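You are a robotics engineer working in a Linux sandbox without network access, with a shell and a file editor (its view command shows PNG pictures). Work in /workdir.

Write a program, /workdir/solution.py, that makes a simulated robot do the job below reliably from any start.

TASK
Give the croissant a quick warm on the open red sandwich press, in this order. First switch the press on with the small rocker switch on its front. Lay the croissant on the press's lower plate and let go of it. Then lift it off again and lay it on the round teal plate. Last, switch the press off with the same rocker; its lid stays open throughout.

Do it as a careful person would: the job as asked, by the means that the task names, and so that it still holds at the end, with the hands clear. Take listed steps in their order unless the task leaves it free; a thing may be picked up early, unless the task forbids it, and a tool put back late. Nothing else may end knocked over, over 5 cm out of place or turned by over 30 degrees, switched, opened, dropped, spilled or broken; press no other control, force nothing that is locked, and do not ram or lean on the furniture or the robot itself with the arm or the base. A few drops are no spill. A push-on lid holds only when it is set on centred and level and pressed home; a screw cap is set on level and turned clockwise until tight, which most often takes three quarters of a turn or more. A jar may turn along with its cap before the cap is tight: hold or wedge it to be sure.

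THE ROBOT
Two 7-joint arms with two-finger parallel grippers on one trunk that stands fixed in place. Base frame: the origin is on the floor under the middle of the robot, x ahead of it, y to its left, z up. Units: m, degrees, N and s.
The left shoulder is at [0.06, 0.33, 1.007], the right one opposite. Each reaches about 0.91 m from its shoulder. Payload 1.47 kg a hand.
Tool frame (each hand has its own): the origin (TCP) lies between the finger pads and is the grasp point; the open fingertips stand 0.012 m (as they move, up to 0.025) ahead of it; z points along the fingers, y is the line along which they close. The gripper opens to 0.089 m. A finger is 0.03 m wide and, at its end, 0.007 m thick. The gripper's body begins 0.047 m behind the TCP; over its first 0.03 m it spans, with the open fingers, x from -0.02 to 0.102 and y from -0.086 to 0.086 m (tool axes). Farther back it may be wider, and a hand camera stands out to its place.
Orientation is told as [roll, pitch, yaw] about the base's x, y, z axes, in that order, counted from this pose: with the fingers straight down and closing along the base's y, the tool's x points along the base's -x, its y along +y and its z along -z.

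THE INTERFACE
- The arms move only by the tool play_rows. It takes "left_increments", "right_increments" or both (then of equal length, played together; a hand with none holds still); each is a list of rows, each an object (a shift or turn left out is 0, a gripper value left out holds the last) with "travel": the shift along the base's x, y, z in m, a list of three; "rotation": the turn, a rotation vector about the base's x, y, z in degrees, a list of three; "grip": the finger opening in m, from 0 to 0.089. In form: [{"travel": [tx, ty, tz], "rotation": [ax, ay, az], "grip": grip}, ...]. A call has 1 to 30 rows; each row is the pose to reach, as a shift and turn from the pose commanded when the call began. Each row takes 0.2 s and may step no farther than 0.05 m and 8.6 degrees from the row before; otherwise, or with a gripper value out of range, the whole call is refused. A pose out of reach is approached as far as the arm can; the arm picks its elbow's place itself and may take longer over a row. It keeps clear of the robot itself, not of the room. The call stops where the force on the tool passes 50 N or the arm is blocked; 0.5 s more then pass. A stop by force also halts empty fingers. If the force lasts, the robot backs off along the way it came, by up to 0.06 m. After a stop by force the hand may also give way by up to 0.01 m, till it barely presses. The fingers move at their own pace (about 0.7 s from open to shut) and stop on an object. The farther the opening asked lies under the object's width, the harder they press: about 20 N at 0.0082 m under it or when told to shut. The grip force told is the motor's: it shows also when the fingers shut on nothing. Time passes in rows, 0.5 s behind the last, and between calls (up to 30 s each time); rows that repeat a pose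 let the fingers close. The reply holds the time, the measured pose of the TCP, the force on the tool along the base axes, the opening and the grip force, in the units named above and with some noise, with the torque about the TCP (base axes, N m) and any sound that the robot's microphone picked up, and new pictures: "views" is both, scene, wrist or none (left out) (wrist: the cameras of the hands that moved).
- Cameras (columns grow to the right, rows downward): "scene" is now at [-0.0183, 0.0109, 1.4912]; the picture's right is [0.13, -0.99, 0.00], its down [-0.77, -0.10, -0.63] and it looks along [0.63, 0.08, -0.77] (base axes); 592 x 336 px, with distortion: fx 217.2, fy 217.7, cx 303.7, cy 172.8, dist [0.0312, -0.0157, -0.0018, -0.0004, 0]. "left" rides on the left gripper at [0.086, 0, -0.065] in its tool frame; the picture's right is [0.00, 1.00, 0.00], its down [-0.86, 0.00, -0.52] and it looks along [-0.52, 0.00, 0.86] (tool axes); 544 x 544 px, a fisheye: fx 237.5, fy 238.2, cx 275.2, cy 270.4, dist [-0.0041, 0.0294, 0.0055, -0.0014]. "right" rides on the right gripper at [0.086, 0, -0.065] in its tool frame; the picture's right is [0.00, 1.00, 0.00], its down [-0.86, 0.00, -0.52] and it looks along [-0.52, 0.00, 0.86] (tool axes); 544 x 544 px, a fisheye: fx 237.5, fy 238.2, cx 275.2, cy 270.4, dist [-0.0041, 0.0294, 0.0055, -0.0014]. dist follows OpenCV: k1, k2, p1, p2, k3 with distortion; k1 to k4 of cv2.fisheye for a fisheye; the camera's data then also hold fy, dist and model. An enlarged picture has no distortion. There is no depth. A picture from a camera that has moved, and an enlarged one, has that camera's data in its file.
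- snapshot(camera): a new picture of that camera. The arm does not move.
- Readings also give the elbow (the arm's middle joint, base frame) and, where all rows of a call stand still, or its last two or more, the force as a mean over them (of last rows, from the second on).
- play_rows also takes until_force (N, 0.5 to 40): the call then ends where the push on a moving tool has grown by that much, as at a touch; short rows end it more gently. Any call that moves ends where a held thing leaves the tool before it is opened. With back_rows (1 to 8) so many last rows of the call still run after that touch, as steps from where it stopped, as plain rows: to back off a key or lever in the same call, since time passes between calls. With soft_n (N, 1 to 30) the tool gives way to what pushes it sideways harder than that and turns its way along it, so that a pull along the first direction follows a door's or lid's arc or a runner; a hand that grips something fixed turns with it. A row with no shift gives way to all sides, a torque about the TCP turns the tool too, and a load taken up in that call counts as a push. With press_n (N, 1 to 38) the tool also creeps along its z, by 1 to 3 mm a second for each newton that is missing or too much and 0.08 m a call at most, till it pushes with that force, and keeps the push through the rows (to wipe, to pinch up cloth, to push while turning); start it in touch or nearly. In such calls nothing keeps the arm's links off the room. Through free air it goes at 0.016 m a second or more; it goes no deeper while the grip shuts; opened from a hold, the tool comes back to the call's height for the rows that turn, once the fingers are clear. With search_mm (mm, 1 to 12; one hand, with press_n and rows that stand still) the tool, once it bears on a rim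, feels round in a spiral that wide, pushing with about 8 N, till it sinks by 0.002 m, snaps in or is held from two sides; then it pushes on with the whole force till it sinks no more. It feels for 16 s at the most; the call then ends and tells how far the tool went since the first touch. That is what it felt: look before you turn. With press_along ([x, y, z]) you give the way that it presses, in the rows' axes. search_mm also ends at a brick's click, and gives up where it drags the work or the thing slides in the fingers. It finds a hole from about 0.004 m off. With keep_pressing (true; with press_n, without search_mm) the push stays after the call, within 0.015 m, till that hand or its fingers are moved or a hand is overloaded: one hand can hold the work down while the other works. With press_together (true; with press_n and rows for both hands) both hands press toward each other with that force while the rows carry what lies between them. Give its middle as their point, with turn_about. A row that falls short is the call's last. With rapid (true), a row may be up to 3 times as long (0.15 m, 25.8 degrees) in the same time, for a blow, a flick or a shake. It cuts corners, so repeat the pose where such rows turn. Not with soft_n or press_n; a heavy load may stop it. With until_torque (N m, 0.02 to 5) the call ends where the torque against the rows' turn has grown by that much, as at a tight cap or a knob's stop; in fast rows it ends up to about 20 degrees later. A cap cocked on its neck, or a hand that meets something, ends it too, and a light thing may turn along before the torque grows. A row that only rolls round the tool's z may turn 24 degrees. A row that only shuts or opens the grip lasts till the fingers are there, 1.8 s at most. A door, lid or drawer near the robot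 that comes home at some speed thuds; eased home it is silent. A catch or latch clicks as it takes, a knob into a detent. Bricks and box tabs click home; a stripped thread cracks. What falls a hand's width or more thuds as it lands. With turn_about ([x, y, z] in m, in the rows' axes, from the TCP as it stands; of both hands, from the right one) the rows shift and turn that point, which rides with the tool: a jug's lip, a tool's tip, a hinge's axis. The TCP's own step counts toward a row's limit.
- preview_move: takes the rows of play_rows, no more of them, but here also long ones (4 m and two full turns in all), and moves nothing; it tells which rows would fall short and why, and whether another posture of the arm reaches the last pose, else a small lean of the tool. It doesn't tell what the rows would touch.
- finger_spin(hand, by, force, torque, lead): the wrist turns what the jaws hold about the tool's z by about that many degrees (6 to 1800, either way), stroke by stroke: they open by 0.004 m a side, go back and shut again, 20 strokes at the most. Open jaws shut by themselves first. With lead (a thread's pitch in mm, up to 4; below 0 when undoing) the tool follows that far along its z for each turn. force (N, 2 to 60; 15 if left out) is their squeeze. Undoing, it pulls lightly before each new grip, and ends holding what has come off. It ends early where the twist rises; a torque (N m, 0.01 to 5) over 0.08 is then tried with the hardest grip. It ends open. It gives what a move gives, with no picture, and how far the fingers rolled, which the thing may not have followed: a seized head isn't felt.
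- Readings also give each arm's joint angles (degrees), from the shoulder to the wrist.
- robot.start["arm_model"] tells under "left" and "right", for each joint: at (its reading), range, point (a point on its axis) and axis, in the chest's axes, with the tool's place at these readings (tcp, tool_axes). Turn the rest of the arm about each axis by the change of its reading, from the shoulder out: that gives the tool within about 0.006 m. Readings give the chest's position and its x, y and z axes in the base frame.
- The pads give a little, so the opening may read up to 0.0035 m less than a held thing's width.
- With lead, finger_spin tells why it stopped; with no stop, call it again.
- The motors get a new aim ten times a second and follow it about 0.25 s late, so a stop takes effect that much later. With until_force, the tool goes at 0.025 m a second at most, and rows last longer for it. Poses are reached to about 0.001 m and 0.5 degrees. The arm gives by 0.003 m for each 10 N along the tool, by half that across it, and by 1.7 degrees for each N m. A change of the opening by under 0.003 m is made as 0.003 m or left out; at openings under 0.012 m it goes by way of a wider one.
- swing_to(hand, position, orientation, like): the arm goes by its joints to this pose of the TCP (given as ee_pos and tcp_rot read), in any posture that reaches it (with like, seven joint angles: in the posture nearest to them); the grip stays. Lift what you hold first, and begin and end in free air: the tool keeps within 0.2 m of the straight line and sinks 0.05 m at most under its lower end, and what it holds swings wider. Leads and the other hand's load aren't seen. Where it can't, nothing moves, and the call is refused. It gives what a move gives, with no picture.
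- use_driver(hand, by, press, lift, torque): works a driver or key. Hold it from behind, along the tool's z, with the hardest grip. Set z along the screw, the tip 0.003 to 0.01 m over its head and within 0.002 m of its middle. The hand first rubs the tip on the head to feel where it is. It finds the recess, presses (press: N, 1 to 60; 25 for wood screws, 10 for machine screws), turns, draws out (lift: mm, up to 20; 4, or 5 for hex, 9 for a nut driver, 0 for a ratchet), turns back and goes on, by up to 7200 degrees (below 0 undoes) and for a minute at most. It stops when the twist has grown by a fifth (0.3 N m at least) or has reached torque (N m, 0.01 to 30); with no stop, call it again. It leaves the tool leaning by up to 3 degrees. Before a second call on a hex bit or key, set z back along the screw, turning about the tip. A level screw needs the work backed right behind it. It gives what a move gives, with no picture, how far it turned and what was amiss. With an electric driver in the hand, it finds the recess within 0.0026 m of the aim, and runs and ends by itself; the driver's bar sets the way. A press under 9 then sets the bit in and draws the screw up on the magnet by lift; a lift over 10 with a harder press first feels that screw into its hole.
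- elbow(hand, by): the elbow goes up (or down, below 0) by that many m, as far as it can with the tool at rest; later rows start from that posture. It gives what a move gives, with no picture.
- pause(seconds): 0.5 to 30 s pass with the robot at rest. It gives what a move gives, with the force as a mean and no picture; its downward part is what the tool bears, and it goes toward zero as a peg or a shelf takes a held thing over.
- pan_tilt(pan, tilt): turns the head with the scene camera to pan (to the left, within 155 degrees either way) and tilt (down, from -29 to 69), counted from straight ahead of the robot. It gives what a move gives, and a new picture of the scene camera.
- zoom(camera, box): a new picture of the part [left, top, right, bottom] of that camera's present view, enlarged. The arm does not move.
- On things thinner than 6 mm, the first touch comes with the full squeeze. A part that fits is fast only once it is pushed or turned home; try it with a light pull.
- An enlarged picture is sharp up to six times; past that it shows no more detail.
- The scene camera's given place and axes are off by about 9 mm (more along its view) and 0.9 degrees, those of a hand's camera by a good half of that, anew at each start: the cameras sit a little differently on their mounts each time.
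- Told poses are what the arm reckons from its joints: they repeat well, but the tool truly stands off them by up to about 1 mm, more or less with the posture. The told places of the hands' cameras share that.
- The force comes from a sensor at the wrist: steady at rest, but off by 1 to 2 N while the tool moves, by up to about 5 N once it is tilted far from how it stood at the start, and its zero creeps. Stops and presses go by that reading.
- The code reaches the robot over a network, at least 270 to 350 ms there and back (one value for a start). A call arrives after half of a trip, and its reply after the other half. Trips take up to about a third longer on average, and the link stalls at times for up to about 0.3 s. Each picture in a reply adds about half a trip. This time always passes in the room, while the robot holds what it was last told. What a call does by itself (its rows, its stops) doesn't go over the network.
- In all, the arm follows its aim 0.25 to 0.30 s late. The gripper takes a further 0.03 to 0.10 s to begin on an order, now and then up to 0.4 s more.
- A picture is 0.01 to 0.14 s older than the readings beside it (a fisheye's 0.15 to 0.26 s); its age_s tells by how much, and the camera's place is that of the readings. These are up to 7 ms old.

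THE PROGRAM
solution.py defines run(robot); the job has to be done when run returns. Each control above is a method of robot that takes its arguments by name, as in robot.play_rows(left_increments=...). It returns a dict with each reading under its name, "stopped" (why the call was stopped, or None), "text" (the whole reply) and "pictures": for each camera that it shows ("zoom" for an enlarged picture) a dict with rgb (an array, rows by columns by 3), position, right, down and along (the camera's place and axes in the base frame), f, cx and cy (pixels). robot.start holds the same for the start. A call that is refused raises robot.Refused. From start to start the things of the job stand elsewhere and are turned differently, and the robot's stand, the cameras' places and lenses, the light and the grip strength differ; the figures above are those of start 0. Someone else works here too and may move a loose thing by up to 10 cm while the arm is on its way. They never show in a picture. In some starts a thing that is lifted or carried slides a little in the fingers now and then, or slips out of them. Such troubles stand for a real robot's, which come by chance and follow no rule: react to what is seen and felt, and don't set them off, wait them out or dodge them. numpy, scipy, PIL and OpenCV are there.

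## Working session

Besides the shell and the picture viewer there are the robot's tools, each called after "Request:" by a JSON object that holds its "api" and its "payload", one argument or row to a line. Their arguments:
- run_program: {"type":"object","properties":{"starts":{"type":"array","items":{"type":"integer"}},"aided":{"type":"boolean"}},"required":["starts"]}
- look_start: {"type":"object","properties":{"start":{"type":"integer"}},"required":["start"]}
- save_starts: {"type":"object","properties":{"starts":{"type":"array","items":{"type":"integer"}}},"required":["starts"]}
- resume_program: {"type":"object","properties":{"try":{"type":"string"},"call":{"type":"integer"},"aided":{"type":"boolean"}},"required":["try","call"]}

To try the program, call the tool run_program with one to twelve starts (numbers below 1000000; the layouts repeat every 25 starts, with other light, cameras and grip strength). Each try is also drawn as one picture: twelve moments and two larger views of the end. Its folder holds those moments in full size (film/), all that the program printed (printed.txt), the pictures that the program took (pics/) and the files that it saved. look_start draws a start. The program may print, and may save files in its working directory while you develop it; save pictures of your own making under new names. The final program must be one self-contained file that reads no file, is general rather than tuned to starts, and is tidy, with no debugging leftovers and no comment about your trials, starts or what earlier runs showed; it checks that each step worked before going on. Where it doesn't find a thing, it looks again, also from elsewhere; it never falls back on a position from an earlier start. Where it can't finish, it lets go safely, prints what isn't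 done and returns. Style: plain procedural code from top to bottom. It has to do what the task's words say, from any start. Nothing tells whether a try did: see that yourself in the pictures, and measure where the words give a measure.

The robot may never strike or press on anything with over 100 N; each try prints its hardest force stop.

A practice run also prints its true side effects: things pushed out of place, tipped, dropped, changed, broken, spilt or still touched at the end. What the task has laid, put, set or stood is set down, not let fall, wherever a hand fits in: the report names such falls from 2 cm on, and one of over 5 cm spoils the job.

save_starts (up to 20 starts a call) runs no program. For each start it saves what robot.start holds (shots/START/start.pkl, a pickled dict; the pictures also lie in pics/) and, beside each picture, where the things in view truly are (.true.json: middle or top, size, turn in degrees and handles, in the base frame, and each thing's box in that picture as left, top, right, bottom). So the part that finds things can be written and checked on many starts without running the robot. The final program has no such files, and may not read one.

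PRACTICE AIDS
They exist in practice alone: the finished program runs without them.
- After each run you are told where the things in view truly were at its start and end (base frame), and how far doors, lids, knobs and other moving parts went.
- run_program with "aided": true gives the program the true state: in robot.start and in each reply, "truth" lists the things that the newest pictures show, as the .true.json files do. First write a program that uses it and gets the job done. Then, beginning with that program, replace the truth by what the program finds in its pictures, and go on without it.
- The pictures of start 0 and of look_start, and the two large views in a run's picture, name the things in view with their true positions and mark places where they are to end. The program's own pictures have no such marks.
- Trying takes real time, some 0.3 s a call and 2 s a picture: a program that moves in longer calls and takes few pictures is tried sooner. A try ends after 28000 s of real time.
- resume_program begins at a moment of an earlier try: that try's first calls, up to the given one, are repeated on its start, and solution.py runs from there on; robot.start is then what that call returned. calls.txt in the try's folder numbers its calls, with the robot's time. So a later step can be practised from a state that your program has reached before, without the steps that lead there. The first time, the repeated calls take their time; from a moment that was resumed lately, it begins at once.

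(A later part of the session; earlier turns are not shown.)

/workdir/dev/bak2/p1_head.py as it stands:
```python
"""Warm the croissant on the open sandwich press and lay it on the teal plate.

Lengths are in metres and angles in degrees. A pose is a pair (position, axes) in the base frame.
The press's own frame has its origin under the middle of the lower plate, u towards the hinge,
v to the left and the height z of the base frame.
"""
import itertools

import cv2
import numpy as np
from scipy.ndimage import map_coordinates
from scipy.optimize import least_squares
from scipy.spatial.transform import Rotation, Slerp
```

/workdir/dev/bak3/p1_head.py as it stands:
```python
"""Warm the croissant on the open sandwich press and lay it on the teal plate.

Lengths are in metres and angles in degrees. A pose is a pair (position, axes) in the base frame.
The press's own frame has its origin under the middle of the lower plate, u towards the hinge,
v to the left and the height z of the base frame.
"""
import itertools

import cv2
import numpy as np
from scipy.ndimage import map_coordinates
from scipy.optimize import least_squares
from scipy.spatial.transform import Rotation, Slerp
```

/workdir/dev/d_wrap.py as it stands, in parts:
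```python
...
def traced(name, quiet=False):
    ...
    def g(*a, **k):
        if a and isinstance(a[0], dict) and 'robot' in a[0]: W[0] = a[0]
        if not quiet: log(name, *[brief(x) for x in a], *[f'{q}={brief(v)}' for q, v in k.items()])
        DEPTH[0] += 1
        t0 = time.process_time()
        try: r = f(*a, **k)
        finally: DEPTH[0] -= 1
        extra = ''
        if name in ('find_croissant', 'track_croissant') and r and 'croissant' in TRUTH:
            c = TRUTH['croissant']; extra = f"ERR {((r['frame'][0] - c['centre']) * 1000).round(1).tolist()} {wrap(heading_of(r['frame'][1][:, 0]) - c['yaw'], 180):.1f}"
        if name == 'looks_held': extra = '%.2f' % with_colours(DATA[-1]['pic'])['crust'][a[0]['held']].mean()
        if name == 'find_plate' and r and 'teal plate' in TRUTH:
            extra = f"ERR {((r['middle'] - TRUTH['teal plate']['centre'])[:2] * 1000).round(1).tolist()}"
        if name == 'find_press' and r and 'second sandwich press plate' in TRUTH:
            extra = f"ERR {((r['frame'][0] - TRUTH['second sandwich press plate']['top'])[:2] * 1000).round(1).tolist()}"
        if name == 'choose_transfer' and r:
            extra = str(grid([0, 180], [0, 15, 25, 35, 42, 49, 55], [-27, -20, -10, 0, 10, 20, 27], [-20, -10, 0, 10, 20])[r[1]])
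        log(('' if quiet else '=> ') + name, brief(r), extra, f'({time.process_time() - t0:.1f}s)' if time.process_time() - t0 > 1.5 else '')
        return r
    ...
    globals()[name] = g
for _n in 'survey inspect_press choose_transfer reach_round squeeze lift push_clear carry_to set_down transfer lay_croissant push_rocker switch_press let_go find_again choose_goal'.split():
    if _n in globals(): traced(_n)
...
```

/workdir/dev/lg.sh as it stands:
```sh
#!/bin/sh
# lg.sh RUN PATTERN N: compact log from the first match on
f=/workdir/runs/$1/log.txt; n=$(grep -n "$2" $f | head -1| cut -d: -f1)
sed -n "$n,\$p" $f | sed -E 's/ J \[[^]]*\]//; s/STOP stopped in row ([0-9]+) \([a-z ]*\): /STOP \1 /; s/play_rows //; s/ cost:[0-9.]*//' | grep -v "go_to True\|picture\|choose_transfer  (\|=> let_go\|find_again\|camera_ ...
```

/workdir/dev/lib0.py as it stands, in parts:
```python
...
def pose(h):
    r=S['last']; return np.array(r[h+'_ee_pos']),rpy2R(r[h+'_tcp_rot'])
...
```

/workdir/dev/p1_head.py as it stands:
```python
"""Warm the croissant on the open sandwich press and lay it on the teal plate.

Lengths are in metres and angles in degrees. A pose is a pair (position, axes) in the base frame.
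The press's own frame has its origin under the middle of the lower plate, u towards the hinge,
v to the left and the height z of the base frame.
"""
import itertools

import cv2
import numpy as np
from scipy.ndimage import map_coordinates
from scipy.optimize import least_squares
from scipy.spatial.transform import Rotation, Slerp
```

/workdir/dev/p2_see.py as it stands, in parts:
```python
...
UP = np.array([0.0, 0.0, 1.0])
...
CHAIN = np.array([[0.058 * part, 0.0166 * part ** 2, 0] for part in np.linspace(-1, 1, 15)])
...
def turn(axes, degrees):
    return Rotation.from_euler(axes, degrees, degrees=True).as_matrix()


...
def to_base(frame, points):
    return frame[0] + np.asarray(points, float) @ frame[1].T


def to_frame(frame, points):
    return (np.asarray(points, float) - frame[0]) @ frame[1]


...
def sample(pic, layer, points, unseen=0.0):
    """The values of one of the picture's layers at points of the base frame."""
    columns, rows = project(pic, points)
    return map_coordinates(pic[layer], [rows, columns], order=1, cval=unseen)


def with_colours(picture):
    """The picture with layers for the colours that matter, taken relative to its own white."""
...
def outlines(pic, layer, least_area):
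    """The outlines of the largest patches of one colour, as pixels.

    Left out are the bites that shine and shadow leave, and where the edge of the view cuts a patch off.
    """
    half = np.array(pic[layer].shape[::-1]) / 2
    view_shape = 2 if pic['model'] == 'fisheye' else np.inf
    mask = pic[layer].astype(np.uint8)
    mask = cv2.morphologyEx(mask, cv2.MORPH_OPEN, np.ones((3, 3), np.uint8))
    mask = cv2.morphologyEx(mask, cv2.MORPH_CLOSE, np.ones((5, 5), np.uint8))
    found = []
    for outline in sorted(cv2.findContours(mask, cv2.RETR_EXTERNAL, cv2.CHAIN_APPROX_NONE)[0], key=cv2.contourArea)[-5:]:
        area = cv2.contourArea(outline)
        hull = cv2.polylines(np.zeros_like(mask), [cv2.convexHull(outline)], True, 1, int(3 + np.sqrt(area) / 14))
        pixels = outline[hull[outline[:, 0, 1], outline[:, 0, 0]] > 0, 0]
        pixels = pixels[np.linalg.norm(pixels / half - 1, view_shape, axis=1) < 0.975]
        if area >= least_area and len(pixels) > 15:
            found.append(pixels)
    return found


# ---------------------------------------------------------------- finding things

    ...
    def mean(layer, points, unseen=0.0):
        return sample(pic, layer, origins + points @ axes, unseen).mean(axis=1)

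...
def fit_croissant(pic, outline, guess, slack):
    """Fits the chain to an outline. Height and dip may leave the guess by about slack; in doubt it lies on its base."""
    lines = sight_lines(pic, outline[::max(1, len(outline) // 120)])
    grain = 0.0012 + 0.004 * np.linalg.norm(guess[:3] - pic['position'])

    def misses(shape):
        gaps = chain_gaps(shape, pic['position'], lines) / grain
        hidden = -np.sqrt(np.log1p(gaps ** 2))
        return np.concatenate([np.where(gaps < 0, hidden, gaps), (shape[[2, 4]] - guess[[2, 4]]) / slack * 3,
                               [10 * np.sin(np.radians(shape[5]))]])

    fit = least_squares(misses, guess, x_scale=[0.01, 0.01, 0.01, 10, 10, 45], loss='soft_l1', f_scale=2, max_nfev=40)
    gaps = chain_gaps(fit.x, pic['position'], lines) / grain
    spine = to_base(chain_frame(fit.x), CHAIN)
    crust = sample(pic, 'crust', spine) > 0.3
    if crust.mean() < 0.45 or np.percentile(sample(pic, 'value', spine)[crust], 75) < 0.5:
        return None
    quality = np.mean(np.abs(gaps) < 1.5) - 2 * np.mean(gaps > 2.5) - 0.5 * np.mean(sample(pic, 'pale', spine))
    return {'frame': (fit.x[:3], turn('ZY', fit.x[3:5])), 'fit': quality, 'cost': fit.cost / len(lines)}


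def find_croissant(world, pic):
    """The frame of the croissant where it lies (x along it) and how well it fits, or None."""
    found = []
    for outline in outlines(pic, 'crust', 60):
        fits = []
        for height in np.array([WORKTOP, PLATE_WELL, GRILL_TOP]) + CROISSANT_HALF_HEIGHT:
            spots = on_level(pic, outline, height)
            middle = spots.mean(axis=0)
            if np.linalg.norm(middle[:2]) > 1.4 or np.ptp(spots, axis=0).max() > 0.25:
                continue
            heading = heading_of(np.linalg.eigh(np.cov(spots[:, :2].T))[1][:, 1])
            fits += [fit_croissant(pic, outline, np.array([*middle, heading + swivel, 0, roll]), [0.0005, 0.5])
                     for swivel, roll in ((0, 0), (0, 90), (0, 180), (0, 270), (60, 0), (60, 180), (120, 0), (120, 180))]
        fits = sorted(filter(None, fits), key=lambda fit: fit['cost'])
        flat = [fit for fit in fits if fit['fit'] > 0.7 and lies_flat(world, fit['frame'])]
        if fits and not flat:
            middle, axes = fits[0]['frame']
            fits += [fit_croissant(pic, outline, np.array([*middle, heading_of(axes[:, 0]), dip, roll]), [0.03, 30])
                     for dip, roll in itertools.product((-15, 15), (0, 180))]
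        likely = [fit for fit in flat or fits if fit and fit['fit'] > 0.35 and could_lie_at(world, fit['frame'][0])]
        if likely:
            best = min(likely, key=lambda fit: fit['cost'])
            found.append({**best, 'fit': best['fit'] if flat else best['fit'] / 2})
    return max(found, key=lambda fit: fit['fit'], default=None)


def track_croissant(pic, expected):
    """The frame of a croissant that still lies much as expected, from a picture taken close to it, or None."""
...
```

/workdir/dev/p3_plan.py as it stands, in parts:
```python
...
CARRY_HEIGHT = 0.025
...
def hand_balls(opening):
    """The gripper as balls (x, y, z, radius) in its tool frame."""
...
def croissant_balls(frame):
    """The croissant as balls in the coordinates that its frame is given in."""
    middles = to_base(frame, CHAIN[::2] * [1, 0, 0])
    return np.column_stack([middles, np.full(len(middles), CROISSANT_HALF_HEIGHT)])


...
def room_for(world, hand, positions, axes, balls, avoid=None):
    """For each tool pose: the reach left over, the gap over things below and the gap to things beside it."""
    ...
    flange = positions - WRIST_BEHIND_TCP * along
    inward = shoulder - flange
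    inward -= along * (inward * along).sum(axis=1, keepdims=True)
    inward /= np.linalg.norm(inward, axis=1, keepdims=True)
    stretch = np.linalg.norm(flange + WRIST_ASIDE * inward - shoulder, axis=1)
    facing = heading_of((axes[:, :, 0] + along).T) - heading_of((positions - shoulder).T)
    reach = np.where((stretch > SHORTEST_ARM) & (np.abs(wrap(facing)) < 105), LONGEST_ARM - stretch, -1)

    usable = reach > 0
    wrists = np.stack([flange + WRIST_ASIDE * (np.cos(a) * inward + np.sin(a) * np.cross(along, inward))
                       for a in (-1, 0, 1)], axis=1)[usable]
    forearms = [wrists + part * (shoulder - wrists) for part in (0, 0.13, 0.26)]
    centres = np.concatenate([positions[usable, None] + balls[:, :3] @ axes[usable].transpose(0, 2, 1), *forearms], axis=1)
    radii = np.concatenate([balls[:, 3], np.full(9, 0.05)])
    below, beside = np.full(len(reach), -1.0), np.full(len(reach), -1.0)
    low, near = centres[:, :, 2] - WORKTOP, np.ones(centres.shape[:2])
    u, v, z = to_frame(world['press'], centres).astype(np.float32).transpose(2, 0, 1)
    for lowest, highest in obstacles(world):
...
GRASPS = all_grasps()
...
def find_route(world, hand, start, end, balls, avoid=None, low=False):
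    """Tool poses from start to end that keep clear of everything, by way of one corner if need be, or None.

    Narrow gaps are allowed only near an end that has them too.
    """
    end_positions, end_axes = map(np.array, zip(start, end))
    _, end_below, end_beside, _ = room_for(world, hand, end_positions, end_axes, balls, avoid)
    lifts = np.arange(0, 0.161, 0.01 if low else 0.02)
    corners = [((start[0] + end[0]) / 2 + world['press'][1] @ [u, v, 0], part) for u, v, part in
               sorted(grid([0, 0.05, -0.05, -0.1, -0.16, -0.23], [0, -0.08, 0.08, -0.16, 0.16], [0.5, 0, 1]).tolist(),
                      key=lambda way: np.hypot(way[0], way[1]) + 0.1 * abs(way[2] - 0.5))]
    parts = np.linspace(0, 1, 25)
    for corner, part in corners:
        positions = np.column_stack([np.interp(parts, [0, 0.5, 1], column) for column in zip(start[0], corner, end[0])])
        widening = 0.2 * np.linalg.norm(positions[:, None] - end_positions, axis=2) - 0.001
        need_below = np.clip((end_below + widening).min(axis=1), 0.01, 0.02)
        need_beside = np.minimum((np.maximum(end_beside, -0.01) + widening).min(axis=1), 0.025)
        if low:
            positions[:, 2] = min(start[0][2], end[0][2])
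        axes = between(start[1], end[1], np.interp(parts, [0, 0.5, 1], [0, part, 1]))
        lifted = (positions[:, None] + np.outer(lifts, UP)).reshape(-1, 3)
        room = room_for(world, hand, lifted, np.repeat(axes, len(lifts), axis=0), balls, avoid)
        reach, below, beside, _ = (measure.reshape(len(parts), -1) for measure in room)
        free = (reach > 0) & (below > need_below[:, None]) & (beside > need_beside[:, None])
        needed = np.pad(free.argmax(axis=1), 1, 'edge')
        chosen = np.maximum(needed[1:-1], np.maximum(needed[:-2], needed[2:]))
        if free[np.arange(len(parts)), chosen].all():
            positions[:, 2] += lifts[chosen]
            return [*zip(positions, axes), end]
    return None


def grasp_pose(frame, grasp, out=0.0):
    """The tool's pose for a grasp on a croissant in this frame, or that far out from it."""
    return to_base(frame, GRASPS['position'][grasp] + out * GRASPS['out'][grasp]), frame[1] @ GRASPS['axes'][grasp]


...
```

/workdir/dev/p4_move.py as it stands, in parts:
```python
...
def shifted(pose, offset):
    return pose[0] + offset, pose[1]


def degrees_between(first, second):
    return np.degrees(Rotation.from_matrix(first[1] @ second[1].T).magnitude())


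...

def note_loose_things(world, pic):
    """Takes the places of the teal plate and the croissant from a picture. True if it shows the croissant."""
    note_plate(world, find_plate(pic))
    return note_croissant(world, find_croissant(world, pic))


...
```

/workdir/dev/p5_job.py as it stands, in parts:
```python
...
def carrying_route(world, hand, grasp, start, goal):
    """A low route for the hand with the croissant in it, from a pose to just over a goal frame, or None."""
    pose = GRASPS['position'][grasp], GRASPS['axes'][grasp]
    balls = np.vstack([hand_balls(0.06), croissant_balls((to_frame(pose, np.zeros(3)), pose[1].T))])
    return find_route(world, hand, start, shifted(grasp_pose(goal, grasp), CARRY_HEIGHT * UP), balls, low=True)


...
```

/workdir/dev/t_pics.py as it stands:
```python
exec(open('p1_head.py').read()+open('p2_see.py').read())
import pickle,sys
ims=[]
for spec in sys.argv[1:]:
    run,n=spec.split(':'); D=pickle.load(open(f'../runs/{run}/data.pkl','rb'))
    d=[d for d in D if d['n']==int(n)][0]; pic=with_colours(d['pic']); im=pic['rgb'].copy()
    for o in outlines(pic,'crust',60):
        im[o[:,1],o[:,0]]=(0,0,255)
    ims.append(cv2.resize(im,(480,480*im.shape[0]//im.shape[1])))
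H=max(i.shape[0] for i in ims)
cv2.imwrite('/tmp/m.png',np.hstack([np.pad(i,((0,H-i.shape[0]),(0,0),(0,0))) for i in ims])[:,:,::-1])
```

View /tmp/m.png

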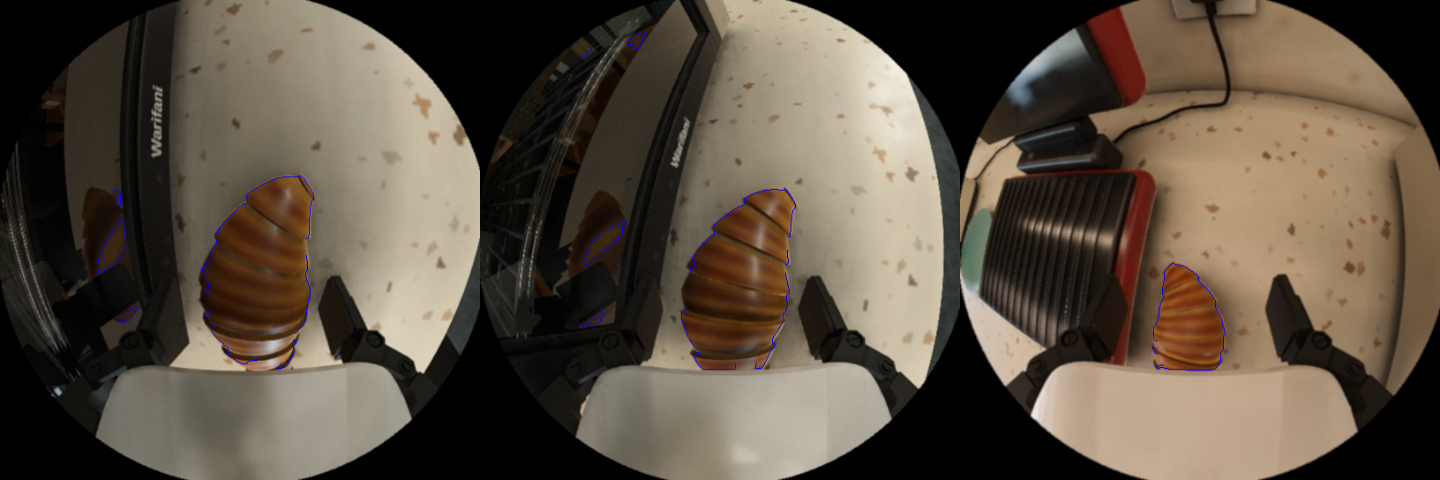

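```bash
cd /workdir/dev && cat > t_bri.py <<'EOF'
exec(open('p1_head.py').read()+open('p2_see.py').read())
import pickle,sys,glob,re
from multiprocessing import Pool
def one(d):
    out=[]
    D=pickle.load(open(d+'/data.pkl','rb'))
    for x in D:
        w=x['world']
        if not w.get('croissant') or x['cam']=='scene' or not ({'reach_round','inspect_press'}&set(x['stack'])): continue
        pic=with_colours(x['pic'])
        spine=to_base(w['croissant'],CHAIN); crust=sample(pic,'crust',spine)>0.3
        if crust.mean()>0.45:
            out.append((round(float(np.percentile(sample(pic,'value',spine)[crust],75)),2),d.split('/')[-1],x['n'],round(float(np.linalg.norm(pic['position']-w['croissant'][0])),2)))
    return out
ds=sorted(sum([glob.glob(f'/workdir/runs/{a}*') for a in sys.argv[1:]],[]))
with Pool(4) as p: R=sorted(sum(p.map(one,ds),[]))
print(len(R)); print(R[:25]); print(np.percentile([r[0] for r in R],[5,25,50,75]))
EOF
python3 t_bri.py 018 019 025 030; python3 - <<'EOF'
exec(open('/workdir/dev/p1_head.py').read()+open('/workdir/dev/p2_see.py').read())
import pickle
D=pickle.load(open('/workdir/runs/030_start323/data.pkl','rb'))
for d in D:
    if d['n'] in (33,35,43,47,59,65,71):
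        pic=with_colours(d['pic'])
        r=[]
        for o in outlines(pic,'crust',60):
            m=np.zeros(pic['value'].shape,np.uint8); cv2.fillConvexPoly(m,cv2.convexHull(o),1); m=(m>0)&(pic['crust']>0)
            r.append((int(m.sum()),round(float(np.percentile(pic['value'][m],75)),2)))
        print(d['n'],r)
EOF
```

```text
592
[(0.44, '030_start323', 47, 0.12), (0.45, '030_start304', 8, 0.44), (0.45, '030_start323', 59, 0.12), (0.5, '030_start323', 45, 0.13), (0.51, '030_start313', 39, 0.12), (0.56, '030_start313', 37, 0.13), (0.56, '030_start323', 43, 0.15), (0.56, '030_start323', 57, 0.14), (0.58, '019_start23', 51, 0.12), (0.58, '025_start213', 33, 0.18), (0.59, '019_start23', 62, 0.18), (0.6, '019_start23', 68, 0.12), (0.6, '030_start313', 33, 0.18), (0.6, '030_start323', 35, 0.15), (0.61, '018_start10', 38, 0.13), (0.61, '018_start9', 93, 0.57), (0.61, '019_start23', 45, 0.18), (0.61, '019_start23', 47, 0.16), (0.61, '019_start23', 64, 0.16), (0.61, '025_start201', 39, 0.12), (0.61, '025_start213', 37, 0.14), (0.61, '025_start213', 39, 0.12), (0.61, '025_start231', 39, 0.12), (0.61, '030_start306', 39, 0.12), (0.61, '030_start323', 41, 0.17)]
[0.62 0.72 0.77 0.82]
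33 [(92, 0.28), (485, 0.3), (9467, 0.68)]
35 [(87, 0.3), (104, 0.29), (636, 0.31), (11771, 0.64)]
43 [(99, 0.28), (160, 0.29), (826, 0.32), (11594, 0.65)]
47 [(122, 0.32), (198, 0.3), (1059, 0.34), (18264, 0.56)]
59 [(177, 0.29), (231, 0.29), (68, 0.29), (875, 0.31), (16760, 0.55)]
65 [(340, 0.3), (10466, 0.84)]
71 [(20405, 0.83)]
```

```bash
cd /workdir/dev && nproc && cat > t_bri2.py <<'EOF'
src=open('p1_head.py').read()+open('p2_see.py').read()
src=src.replace("if crust.mean() < 0.45 or np.percentile(sample(pic, 'value', spine)[crust], 75) < 0.5:","if crust.mean() < 0.45:").replace("'cost': fit.cost / len(lines)}","'cost': fit.cost / len(lines), 'b': np.percentile(sample(pic, 'value', spine)[crust], 75)}").replace("    return max(found, key=lambda fit: fit['fit'], default=None)\n\n\ndef track","    return found\n\n\ndef track")
exec(src)
import pickle,sys,glob,re
from multiprocessing import Pool
def one(d):
    out=[]
    D=pickle.load(open(d+'/data.pkl','rb'))
    for x in D:
        w=x['world']
        if not w.get('press') or 'note_loose_things' in x['stack'] or 'looks_held' in x['stack'] or 'carry_to' in x['stack']: continue
        pic=with_colours(x['pic'])
        if len(outlines(pic,'crust',60))<2: continue
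        f=find_croissant(w,pic)
        if len(f)>1 or (f and f[0]['b']<0.55): out.append((d.split('/')[-1],x['n'],x['stack'][-4],[(np.round(q['frame'][0],2).tolist(),round(q['fit'],2),round(float(q['b']),2)) for q in f]))
    return out
ds=sorted(sum([glob.glob(f'/workdir/runs/{a}*') for a in sys.argv[1:]],[]))
with Pool(4) as p: R=sum(p.map(one,ds),[])
for r in R: print(*r)
EOF
OMP_NUM_THREADS=1 timeout 560 python3 t_bri2.py 018 019 025 030 | sed 's/np.float64//g' | cut -c1-200 | head -50
```

```text
2
018_start10 40 reach_round [([0.59, -0.51, 0.93], (0.3), 0.68), ([0.62, -0.53, 0.93], (0.25), 0.65), ([0.6, -0.52, 0.93], (0.84), 0.69)]
018_start10 62 reach_round [([0.76, -0.09, 0.93], (0.32), 0.53), ([0.8, -0.07, 0.98], (0.79), 0.79)]
018_start11 62 reach_round [([0.75, -0.06, 0.94], (0.47), 0.42), ([0.79, -0.05, 0.99], (0.79), 0.78)]
018_start2 63 reach_round [([0.78, -0.03, 0.99], (0.97), 0.57), ([0.8, -0.05, 0.99], (0.86), 0.85)]
018_start4 36 reach_round [([0.8, -0.26, 1.0], (0.4), 0.68), ([0.84, -0.26, 0.93], (0.96), 0.76)]
018_start4 38 reach_round [([0.84, -0.26, 0.94], (0.4), 0.74), ([0.84, -0.26, 0.93], (0.92), 0.76)]
018_start4 40 reach_round [([0.86, -0.27, 0.99], (0.38), 0.78), ([0.84, -0.26, 0.95], (0.39), 0.73)]
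018_start4 48 find_again [([0.79, 0.01, 0.94], (0.32), 0.84), ([0.81, -0.03, 0.99], (0.72), 0.74)]
018_start6 36 reach_round [([0.75, -0.58, 0.93], (0.25), 0.45), ([0.74, -0.41, 0.93], (1.0), 0.73)]
018_start7 44 reach_round [([0.74, -0.47, 0.93], (0.34), 0.59), ([0.7, -0.42, 0.93], (0.99), 0.62)]
019_start13 48 find_again [([0.79, 0.01, 0.99], (0.81), 0.86), ([0.81, -0.0, 0.99], (0.91), 0.8)]
019_start13 62 reach_round [([0.78, 0.01, 0.99], (0.87), 0.76), ([0.81, 0.0, 0.99], (0.74), 0.76)]
019_start15 34 reach_round [([0.57, -0.39, 0.94], (0.27), 0.72), ([0.55, -0.41, 0.93], (1.0), 0.64)]
019_start15 36 find_again [([0.58, -0.39, 0.99], (0.38), 0.66), ([0.55, -0.41, 0.93], (1.0), 0.64)]
019_start18 38 reach_round [([0.55, -0.28, 0.99], (0.35), 0.76), ([0.57, -0.28, 0.93], (0.98), 0.78)]
019_start19 48 find_again [([0.81, -0.03, 0.99], (1.0), 0.8), ([0.85, -0.02, 0.99], (0.99), 0.84)]
019_start21 40 reach_round [([0.86, -0.27, 0.94], (0.31), 0.82), ([0.85, -0.3, 0.93], (0.86), 0.75)]
019_start23 36 reach_round [([0.98, -1.0, 0.94], (0.3), 0.34), ([0.63, -0.55, 0.93], (0.77), 0.65)]
019_start23 49 reach_round [([0.97, -0.99, 0.94], (0.32), 0.33), ([0.63, -0.55, 0.93], (0.28), 0.56)]
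019_start23 62 reach_round [([0.93, -0.89, 0.99], (0.33), 0.32), ([0.64, -0.49, 0.93], (0.84), 0.66)]
025_start201 14 inspect_press [([0.75, -0.35, 0.99], (0.48), 0.69), ([0.79, -0.41, 0.93], (0.98), 0.88)]
025_start201 17 inspect_press [([0.74, -0.37, 0.99], (0.32), 0.75), ([0.79, -0.41, 0.93], (0.98), 0.89)]
025_start201 29 inspect_press [([0.74, -0.34, 1.0], (0.47), 0.75), ([0.79, -0.41, 0.93], (1.0), 0.9)]
025_start201 33 reach_round [([0.76, -0.56, 0.93], (0.3), 0.44), ([0.79, -0.41, 0.93], (1.0), 0.73)]
025_start201 35 reach_round [([0.83, -0.43, 0.93], (0.73), 0.76), ([0.79, -0.41, 0.93], (0.98), 0.7)]
025_start201 37 reach_round [([0.83, -0.42, 0.93], (0.73), 0.83), ([0.8, -0.57, 0.93], (0.26), 0.44), ([0.79, -0.41, 0.93], (0.94), 0.73)]
025_start201 39 reach_round [([0.81, -0.44, 0.93], (0.34), 0.51), ([0.82, -0.4, 0.93], (0.31), 0.74), ([0.8, -0.43, 0.93], (0.22), 0.51), ([0.79, -0.41, 0.93], (0.73), 0.71)]
025_start206 33 reach_round [([0.57, -0.49, 0.95], (0.25), 0.56), ([0.5, -0.57, 0.93], (0.3), 0.52), ([0.75, -0.42, 0.93], (0.99), 0.75)]
025_start206 35 reach_round [([0.68, -0.46, 0.99], (0.26), 0.52), ([0.75, -0.42, 0.93], (0.97), 0.71)]
025_start206 39 reach_round [([0.76, -0.42, 0.93], (0.74), 0.64), ([0.74, -0.61, 0.93], (0.3), 0.38), ([0.75, -0.41, 0.93], (0.47), 0.72)]
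025_start213 45 find_again [([0.83, -0.34, 1.0], (0.32), 0.63), ([0.86, -0.32, 0.93], (0.95), 0.71)]
025_start213 93 reach_round [([0.8, -0.0, 0.99], (0.25), 0.65), ([0.81, -0.01, 0.98], (0.85), 0.72)]
025_start226 14 inspect_press [([0.79, -0.55, 0.93], (0.46), 0.56), ([0.8, -0.42, 0.93], (0.99), 0.93)]
025_start226 17 inspect_press [([0.74, -0.35, 0.99], (0.23), 0.92), ([0.8, -0.42, 0.93], (0.98), 0.93)]
025_start226 29 inspect_press [([0.79, -0.44, 0.93], (0.22), 0.87), ([0.8, -0.42, 0.93], (0.99), 0.94)]
025_start226 33 reach_round [([0.81, -0.56, 0.93], (0.22), 0.5), ([0.8, -0.41, 0.93], (0.89), 0.78)]
025_start226 35 reach_round [([0.81, -0.4, 0.95], (0.48), 0.75), ([0.85, -0.38, 0.95], (0.35), 0.82), ([0.8, -0.41, 0.93], (0.84), 0.77)]
025_start226 37 reach_round [([0.82, -0.38, 0.99], (0.47), 0.63), ([0.83, -0.36, 0.99], (0.26), 0.81), ([0.8, -0.42, 0.93], (0.89), 0.78)]
025_start226 39 reach_round [([0.83, -0.4, 0.93], (0.31), 0.88), ([0.8, -0.42, 0.93], (0.78), 0.77)]
025_start231 14 inspect_press [([0.71, -0.35, 1.0], (0.36), 0.73), ([0.75, -0.41, 0.93], (0.98), 0.96)]
025_start231 17 inspect_press [([0.72, -0.36, 0.99], (0.44), 0.72), ([0.75, -0.41, 0.93], (0.98), 0.96)]
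025_start231 33 reach_round [([0.52, -0.52, 0.93], (0.32), 0.6), ([0.55, -0.52, 0.94], (0.29), 0.55), ([0.75, -0.41, 0.93], (0.99), 0.81)]
025_start231 35 reach_round [([0.69, -0.48, 0.99], (0.29), 0.59), ([0.75, -0.41, 0.93], (0.99), 0.79)]
025_start231 39 reach_round [([0.73, -0.6, 0.93], (0.27), 0.4), ([0.75, -0.41, 0.93], (0.89), 0.74)]
030_start300 66 reach_round [([0.59, -0.2, 0.93], (0.82), 0.7), ([0.59, -0.21, 0.93], (0.84), 0.88)]
030_start301 14 inspect_press [([0.78, -0.43, 0.93], (0.21), 0.91), ([0.8, -0.42, 0.93], (0.98), 0.93)]
030_start301 17 inspect_press [([0.78, -0.43, 0.93], (0.24), 0.84), ([0.79, -0.42, 0.93], (0.98), 0.92)]
030_start301 29 inspect_press [([0.76, -0.36, 0.99], (0.18), 0.71), ([0.8, -0.42, 0.93], (0.99), 0.92)]
030_start301 33 reach_round [([0.79, -0.55, 0.93], (0.32), 0.45), ([0.79, -0.42, 0.93], (0.99), 0.76)]
030_start301 37 reach_round [([0.82, -0.41, 0.93], (0.75), 0.82), ([0.82, -0.37, 0.99], (0.25), 0.73), ([0.79, -0.42, 0.93], (0.98), 0.73)]
```

```bash
cd /workdir/dev && grep "#4[12] \|#38 " ../runs/030_start313/log.txt | cut -c1-150; cat > /tmp/d1.py <<'EOF'
import os; os.chdir('/workdir/dev')
exec(open('p1_head.py').read()+open('p2_see.py').read()+open('p3_plan.py').read()+open('p4_move.py').read()+open('p5_job.py').read())
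import pickle
D=pickle.load(open('../runs/030_start313/data.pkl','rb'))
print([(d['n'],d['stack'][-4]) for d in D if 30<d['n']<48])
d=[d for d in D if 'lift' in d['stack']][0]
w=d['world']; pose=d['pose']; g=342; hand='right'
p=GRASPS['position'][g], GRASPS['axes'][g]
balls=np.vstack([hand_balls(0.06), croissant_balls((to_frame(p, np.zeros(3)), p[1].T))])
print(w['neighbours'])
print('room actual',room_for(w,hand,pose[0][None],pose[1][None],balls))
pl=shifted(grasp_pose(w['croissant'],g),CARRY_HEIGHT*UP)
print('room planned',room_for(w,hand,pl[0][None],pl[1][None],balls), pose[0]-pl[0], degrees_between(pose,pl))
goal=(np.array([0.7899,-0.0312,0.985]),turn('z',160))
print(carrying_route(w,hand,g,pose,goal) is not None, carrying_route(w,hand,g,pl,goal) is not None)
EOF
python3 /tmp/d1.py
```

```text
      #38 t76.7 play_rows right n14 <[0.8425, -0.3172, 0.9385] [-92, -23, -158]> F [0.1, 0.2, 0.1] w 0.0888 0.0 J [-155, -67, 128, 41, 24, 62, 87, 333
      #41 t80.0 pause right 0.0569 2.5 [-0.27, 0.39, 1.57] 
    #42 picture right
[(33, 'reach_round'), (35, 'reach_round'), (37, 'reach_round'), (39, 'reach_round'), (42, 'take_hold'), (44, 'looks_held'), (46, 'looks_held'), (47, 'looks_held')]
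[(np.float64(-0.11399999999999988), np.float64(-0.4210000000000002)), (-0.14450000000000002, np.float64(0.39265040824446))]
room actual (array([-0.00243993]), array([-1.]), array([-1.]), array([-76.55398731]))
room planned (array([0.00028199]), array([0.02490132]), array([0.01641757]), array([-74.93284465])) [ 4.72593509e-05  8.46298710e-04 -2.40496552e-04] 1.5989255134840827
False True
```

```bash
cd /workdir/dev && python3 - <<'EOF'
s=open('p3_plan.py').read()
s=s.replace("    usable = reach > 0\n","    usable = reach > -0.01\n")
s=s.replace("    _, end_below, end_beside, _ = room_for","    end_reach, end_below, end_beside, _ = room_for")
s=s.replace("        need_below = np.clip(","        need_reach = np.minimum((end_reach + widening).min(axis=1), 0)\n        need_below = np.clip(")
s=s.replace("free = (reach > 0) & (below","free = (reach > need_reach[:, None]) & (below")
open('p3_plan.py','w').write(s)
s=open('p2_see.py').read()
s=s.replace("[crust], 75) < 0.5:","[crust], 75) < 0.38:")
s=s.replace("if np.linalg.norm(middle[:2]) > 1.4 or np.ptp(spots, axis=0).max() > 0.25:","if np.linalg.norm(middle[:2]) > 1.4 or not 0.04 < np.ptp(spots, axis=0).max() < 0.25:")
open('p2_see.py','w').write(s)
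EOF
./lg.sh 030_start305 choose_transfer 200 | grep -v "track_croissant\|n1[345] \|n9 \|pause\|reach_round\|squeeze\|looks_held" | cut -c1-170 | head -75
```

```text
=> choose_transfer (left,302,<[0.6464, 0.502, 0.985] [180, 0, 0]>) [180.  15.  10.   0.] 
#37 t80.3 left n21 <[0.7437, 0.159, 0.9996] [-102, -15, -169]> F [0.1, 0.2, 0.2] w 0.0887 0.0  
find_croissant {frame:<[0.7579, 0.1481, 0.9269] [80, 0, 0]> fit:1}  
#45 t94.9 left n1 <[0.7567, 0.1477, 0.9381] [-103, -15, -169]> F [-0.4, 0.0, 2.2] w 0.0571 4.0  
#48 t98.8 left n6 <[0.7571, 0.1484, 0.9619] [-103, -15, -169]> F [0.2, -0.1, -0.1] w 0.0571 2.8  
=> lift True  
carry_to  left 302 <[0.6464, 0.502, 0.985] [180, 0, 0]> grill_goals
#50 t102.2 left n27 <[0.7239, 0.2537, 1.0202] [-73, -15, -170]> F [-0.3, -0.5, 0.5] w 0.0561 0.1  STOP 10 the held thing left the tool; the commanded pose is now the meas
=> carry_to None  
=> set_down False  
#55 t105.9 left n1 <[0.7239, 0.2536, 1.0202] [-73, -15, -170]> F [-0.3, -0.5, 0.4] w 0.0887 0.1  
find_croissant {frame:<[0.7439, 0.2379, 0.927] [97, 0, 0]> fit:1}  
=> transfer False  (2.1s)
transfer  grill_goals
=> choose_transfer (left,267,<[0.6464, 0.502, 0.985] [170, 0, 0]>) [180.   0.  10.   0.] 
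#60 t112.6 left n4 <[0.7319, 0.2352, 1.0005] [-83, 0, -170]> F [0.1, -0.5, 0.5] w 0.0887 0.1  
find_croissant {frame:<[0.7449, 0.2381, 0.927] [97, 0, 0]> fit:1}  
#68 t126.9 left n1 <[0.7439, 0.2354, 0.9375] [-83, 0, -170]> F [-0.8, -0.5, 2.1] w 0.0571 3.4  
#70 t131.2 left n1 <[0.744, 0.2352, 0.9368] [-83, 0, -170]> F [0.0, -0.7, 0.1] w 0.0547 4.2  
#73 t136.0 left n6 <[0.7441, 0.2348, 0.9615] [-83, 0, -170]> F [0.0, -0.4, -0.5] w 0.0547 3.8  
=> lift True  
carry_to  left 267 <[0.6464, 0.502, 0.985] [170, 0, 0]> grill_goals
#75 t141.8 left n22 <[0.6481, 0.501, 1.0195] [-10, 0, -170]> F [0.1, -0.1, -0.3] w 0.0544 4.3  
=> carry_to None  
#76 t146.6 left n19 <[0.6482, 0.5007, 0.9948] [-10, 0, -170]> F [0.0, -0.1, -0.3] w 0.0544 4.1  STOP 19 the force on the tool changed by as much as was asked; the command
=> set_down True  
#77 t148.0 left n1 <[0.6482, 0.5009, 0.9953] [-10, 0, -170]> F [-0.2, 0.1, 0.1] w 0.0887 0.1  
find_croissant {frame:<[0.648, 0.4996, 0.985] [170, 0, 0]> fit:0.892}  
=> transfer True  (1.8s)
=> lay_croissant True  (3.9s)
lay_croissant  plate_goals on_plate
transfer  plate_goals
=> choose_transfer (left,367,<[0.4401, 0.6969, 0.933] [-120, 0, 0]>) [180.  35.   0.   0.] 
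#83 t158.4 left n6 <[0.6302, 0.5027, 1.0564] [-11, -35, -180]> F [-0.8, -2.0, 0.8] w 0.0887 0.1  
find_croissant {frame:<[0.6472, 0.4999, 0.985] [170, 0, 0]> fit:0.9701}  
#91 t172.9 left n1 <[0.6449, 0.5012, 0.9943] [-11, -35, 180]> F [-1.2, -2.3, 3.1] w 0.0575 3.3  
#94 t177.0 left n6 <[0.6449, 0.5014, 1.0184] [-11, -35, 180]> F [-0.7, -2.0, 0.1] w 0.0571 3.3  
=> lift True  
carry_to  left 367 <[0.4401, 0.6969, 0.933] [-120, 0, 0]> plate_goals
#96 t180.9 left n21 <[0.5105, 0.6271, 1.0137] [36, -35, 179]> F [-0.9, -2.2, 0.2] w 0.0561 0.1  STOP 13 the held thing left the tool; the commanded pose is now the measur
=> carry_to None  
=> set_down False  
#101 t184.6 left n1 <[0.5105, 0.6271, 1.0137] [35, -35, 180]> F [-0.9, -2.3, 0.4] w 0.0887 0.1  
find_croissant {frame:<[0.5587, 0.6796, 0.927] [65, 0, 0]> fit:0.9929}  
=> transfer False  
transfer  plate_goals
=> choose_transfer None  
=> choose_transfer None  
push_clear 
#104 t190.1 left n1 <[0.4976, 0.6186, 1.0767] [35, -35, 180]> F [-0.8, -2.1, 0.9] w 0.0 22.7  
#106 t192.7 left n5 <[0.5794, 0.6449, 1.0198] [45, -50, 180]> F [-1.3, -2.6, 0.8] w 0.0 23.0  
#107 t199.3 left n28 <[0.5806, 0.6447, 0.9781] [45, -50, -180]> F [-1.0, -2.4, 0.8] w 0.0 22.6  
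#108 t201.2 left n16 <[0.5795, 0.6456, 0.9739] [45, -50, 180]> F [-0.8, -2.5, 1.2] w 0.0 22.8  STOP 5 the force on the tool changed by as much as was asked; the commanded
#109 t207.3 left n26 <[0.5532, 0.6716, 0.9754] [45, -50, 180]> F [0.4, -2.5, 2.6] w 0.0 22.6  
#111 t211.7 left n1 <[0.5528, 0.6716, 1.04] [45, -50, 180]> F [-0.8, -2.9, 0.1] w 0.0887 0.0  
find_croissant {frame:<[0.5501, 0.6911, 0.927] [68, 0, 0]> fit:0.9937}  
=> push_clear True  
=> transfer False  
transfer  plate_goals
=> choose_transfer None  
=> choose_transfer None  
push_clear 
#113 t214.7 left n1 <[0.5528, 0.6716, 1.04] [45, -50, 180]> F [-1.1, -2.9, 0.3] w 0.0 22.5  
#115 t216.4 left n2 <[0.5716, 0.6565, 1.0191] [45, -50, -180]> F [-0.6, -2.7, 0.7] w 0.0 22.6  
#116 t222.9 left n28 <[0.5717, 0.6554, 0.9781] [45, -50, -180]> F [-0.8, -2.8, 0.7] w 0.0 23.0  
#117 t226.7 left n16 <[0.5716, 0.6568, 0.9604] [45, -50, -180]> F [-1.2, -2.8, 1.0] w 0.0 22.4  STOP 15 the force on the tool changed by as much as was asked; the command
#118 t230.8 left n16 <[0.555, 0.6726, 0.9614] [45, -50, -180]> F [-0.1, -2.8, 1.5] w 0.0 22.2  
#120 t235.3 left n1 <[0.555, 0.6733, 1.0262] [46, -50, 180]> F [-1.1, -2.5, 0.1] w 0.0887 0.0  
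find_croissant {frame:<[0.5352, 0.7086, 0.927] [67, 0, 0]> fit:0.981}  
=> push_clear True  
=> transfer False  
transfer  plate_goals
=> choose_transfer None  
=> choose_transfer (left,261,<[0.4804, 0.3357, 0.927] [-170, 0, 0]>) [180.   0.   0. -10.] 
#124 t239.6 left n8 <[0.5362, 0.7102, 0.9998] [57, 0, 180]> F [-0.1, 0.0, 0.5] w 0.0887 0.0  
```

View /workdir/runs/030_start305/film.png

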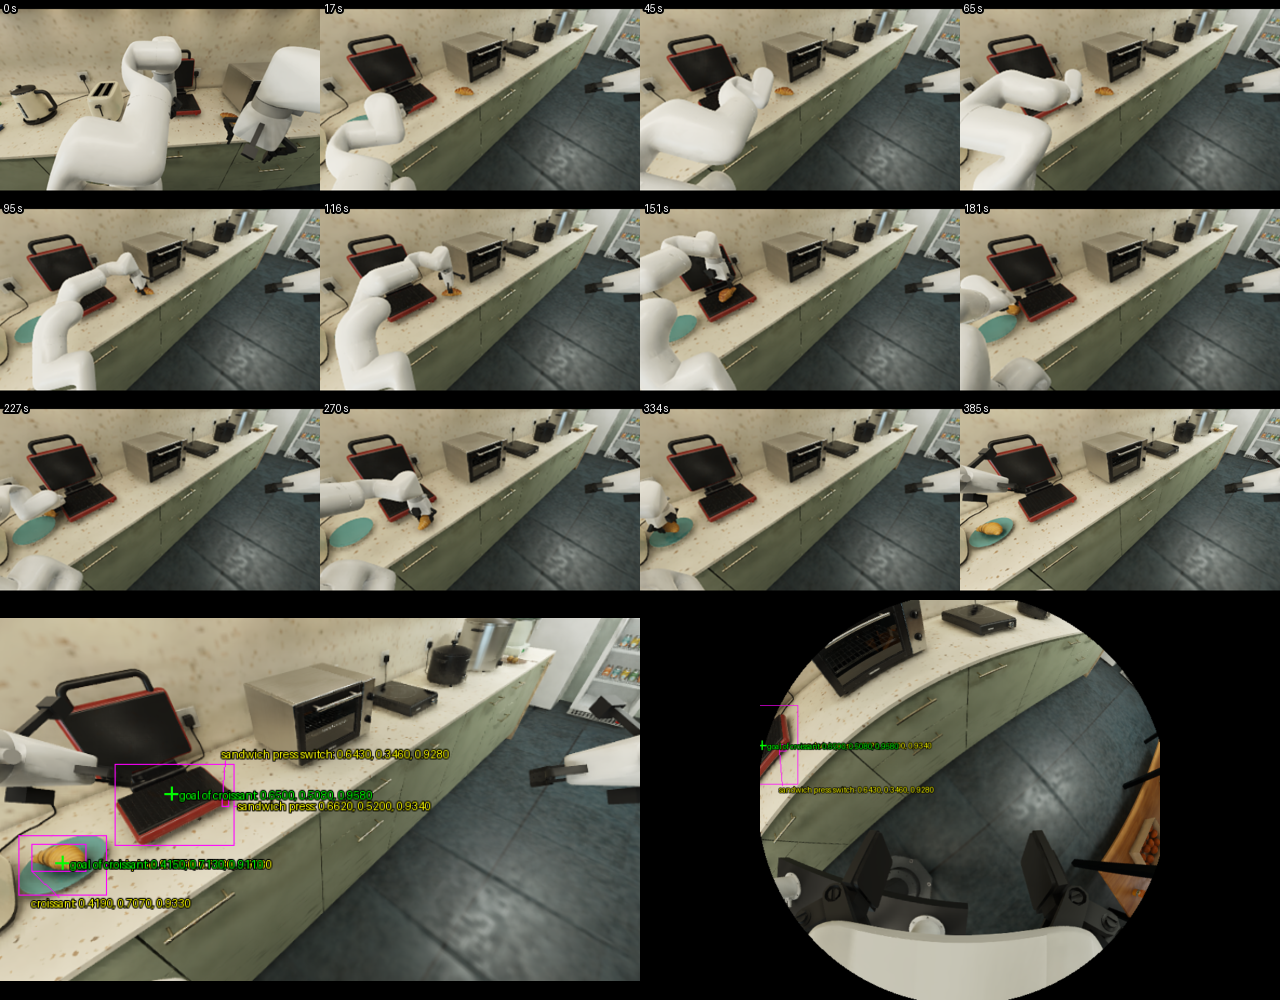

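```bash
cd /workdir/dev && ./lg.sh 030_start305 "#124 " 200 | grep -v "track_croissant\|n1[345] \|n9 \|pause\|reach_round\|squeeze\|looks_held\|True  $" | cut -c1-150 | head -36; grep -n "find_plate" ../runs/030_start305/log.txt | sed -E 's/ +/ /g' | awk '{print $1,$3,$4,$6}' | tr '\n' ';'; python3 t_pics.py 030_start305:103 030_start305:121 030_start305:125
```

```text
#124 t239.6 left n8 <[0.5362, 0.7102, 0.9998] [57, 0, 180]> F [-0.1, 0.0, 0.5] w 0.0887 0.0  
find_croissant {frame:<[0.5358, 0.7085, 0.9272] [69, 0, 0]> fit:0.9928}  
#132 t253.5 left n1 <[0.5376, 0.7115, 0.9364] [59, 0, 180]> F [-2.0, 0.3, 3.7] w 0.0588 5.8  
#135 t257.4 left n6 <[0.5386, 0.7106, 0.9599] [59, 1, 180]> F [-0.2, 0.1, -0.6] w 0.0581 2.8  
carry_to  left 261 <[0.4804, 0.3357, 0.927] [-170, 0, 0]> plate_goals
#137 t264.5 left n28 <[0.4785, 0.3645, 0.9918] [4, 0, -180]> F [-0.3, 0.3, 0.0] w 0.0575 3.0  
#138 t266.2 left n3 <[0.4831, 0.336, 0.9585] [0, 0, -180]> F [0.1, -0.1, -0.4] w 0.0575 2.5  
=> carry_to None  
#139 t270.1 left n18 <[0.4828, 0.3361, 0.9392] [0, 0, 180]> F [0.0, 0.2, -0.2] w 0.0571 2.7  STOP 15 the force on the tool changed by as much as was a
#140 t271.4 left n1 <[0.4829, 0.3362, 0.9394] [0, 0, 180]> F [0.1, 0.1, 0.5] w 0.0887 0.0  
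find_croissant {frame:<[0.4796, 0.3445, 0.927] [-174, 0, 0]> fit:0.9022}  
transfer  plate_goals
=> choose_transfer (left,332,<[0.4209, 0.7032, 0.933] [-110, 0, 0]>) [180.  25.   0.   0.] 
#145 t277.6 left n4 <[0.467, 0.3423, 0.9988] [6, -25, -180]> F [-0.5, -1.8, 0.4] w 0.0887 0.1  
find_croissant {frame:<[0.4799, 0.345, 0.927] [6, 0, 0]> fit:0.9847}  
#153 t291.9 left n1 <[0.4795, 0.345, 0.9356] [6, -25, -180]> F [-1.5, -0.9, 3.3] w 0.0571 4.1  
#156 t295.9 left n6 <[0.4792, 0.3451, 0.9596] [6, -25, -180]> F [-0.3, -1.7, 0.4] w 0.0571 3.1  
carry_to  left 332 <[0.4209, 0.7032, 0.933] [-110, 0, 0]> plate_goals
#158 t298.7 left n28 <[0.4661, 0.4221, 1.0183] [20, -25, 180]> F [-0.3, -1.2, 0.7] w 0.0561 0.0  STOP 8 the held thing left the tool; the commanded po
=> carry_to None  
=> set_down False  
#163 t302.3 left n1 <[0.4661, 0.4218, 1.0183] [20, -25, 180]> F [-0.3, -1.3, 0.9] w 0.0887 0.0  
find_croissant {frame:<[0.4759, 0.378, 0.927] [-167, 0, 0]> fit:0.9928}  
=> transfer False  
transfer  plate_goals
=> choose_transfer (left,332,<[0.416, 0.7072, 0.933] [-100, 0, 0]>) [180.  25.   0.   0.] 
#168 t308.4 left n4 <[0.4638, 0.3756, 0.9975] [13, -25, -180]> F [-0.8, -1.4, 0.8] w 0.0887 0.0  
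find_croissant {frame:<[0.4759, 0.3775, 0.927] [-167, 0, 0]> fit:0.969}  
#176 t323.0 left n1 <[0.4743, 0.3771, 0.9351] [13, -25, 180]> F [-0.4, -1.4, 3.3] w 0.0571 3.6  
#179 t326.9 left n6 <[0.474, 0.3773, 0.959] [13, -25, 180]> F [-0.8, -1.9, 0.1] w 0.0571 2.8  
carry_to  left 332 <[0.416, 0.7072, 0.933] [-100, 0, 0]> plate_goals
#181 t334.0 left n27 <[0.4151, 0.7051, 0.9659] [80, -25, -180]> F [-0.3, -0.7, 0.0] w 0.0571 2.8  
=> carry_to None  
#183 t338.8 left n19 <[0.4163, 0.7057, 0.9443] [80, -25, -180]> F [-0.5, -0.4, -0.1] w 0.0571 2.5  STOP 17 the force on the tool changed by as much as
#184 t340.1 left n1 <[0.4165, 0.7056, 0.9443] [80, -25, -180]> F [-0.3, -0.5, 0.6] w 0.0887 0.2  
find_croissant {frame:<[0.4185, 0.7055, 0.9329] [80, 0, 0]> fit:1}  
10: {middle:[0.4372, 0.6937, fit:1};11: None  ;12: {middle:[0.4384, 0.6974, fit:1};26: {middle:[0.4375, 0.6999, fit:1};40: {middle:[0.4362, 0.699, fit:0.5972};57: {middle:[0.44, 0.6946, fit:0.7778};78: {middle:[0.4393, 0.6943, fit:0.8333};91: None  ;132: None  ;143: None  ;179: {middle:[0.4401, 0.6969, fit:0.7639};193: None  ;234: {middle:[0.4377, 0.7037, fit:0.8472};254: {middle:[0.426, 0.7049, fit:0.5139};275: {middle:[0.4169, 0.7075, fit:0.3472};289: {middle:[0.4169, 0.7095, fit:0.7083};324: {middle:[0.4209, 0.7032, fit:0.5556};335: {middle:[0.4182, 0.7047, fit:0.4167};376: {middle:[0.416, 0.7072, fit:1};387: {middle:[0.418, 0.7061, fit:0.4861};412: {middle:[0.4141, 0.711, fit:0.5833};423: {middle:[0.4146, 0.7115, fit:0.7917};436: {middle:[0.4182, 0.7033, fit:0.6944};457: {middle:[0.4172, 0.7039, fit:0.6944};
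```

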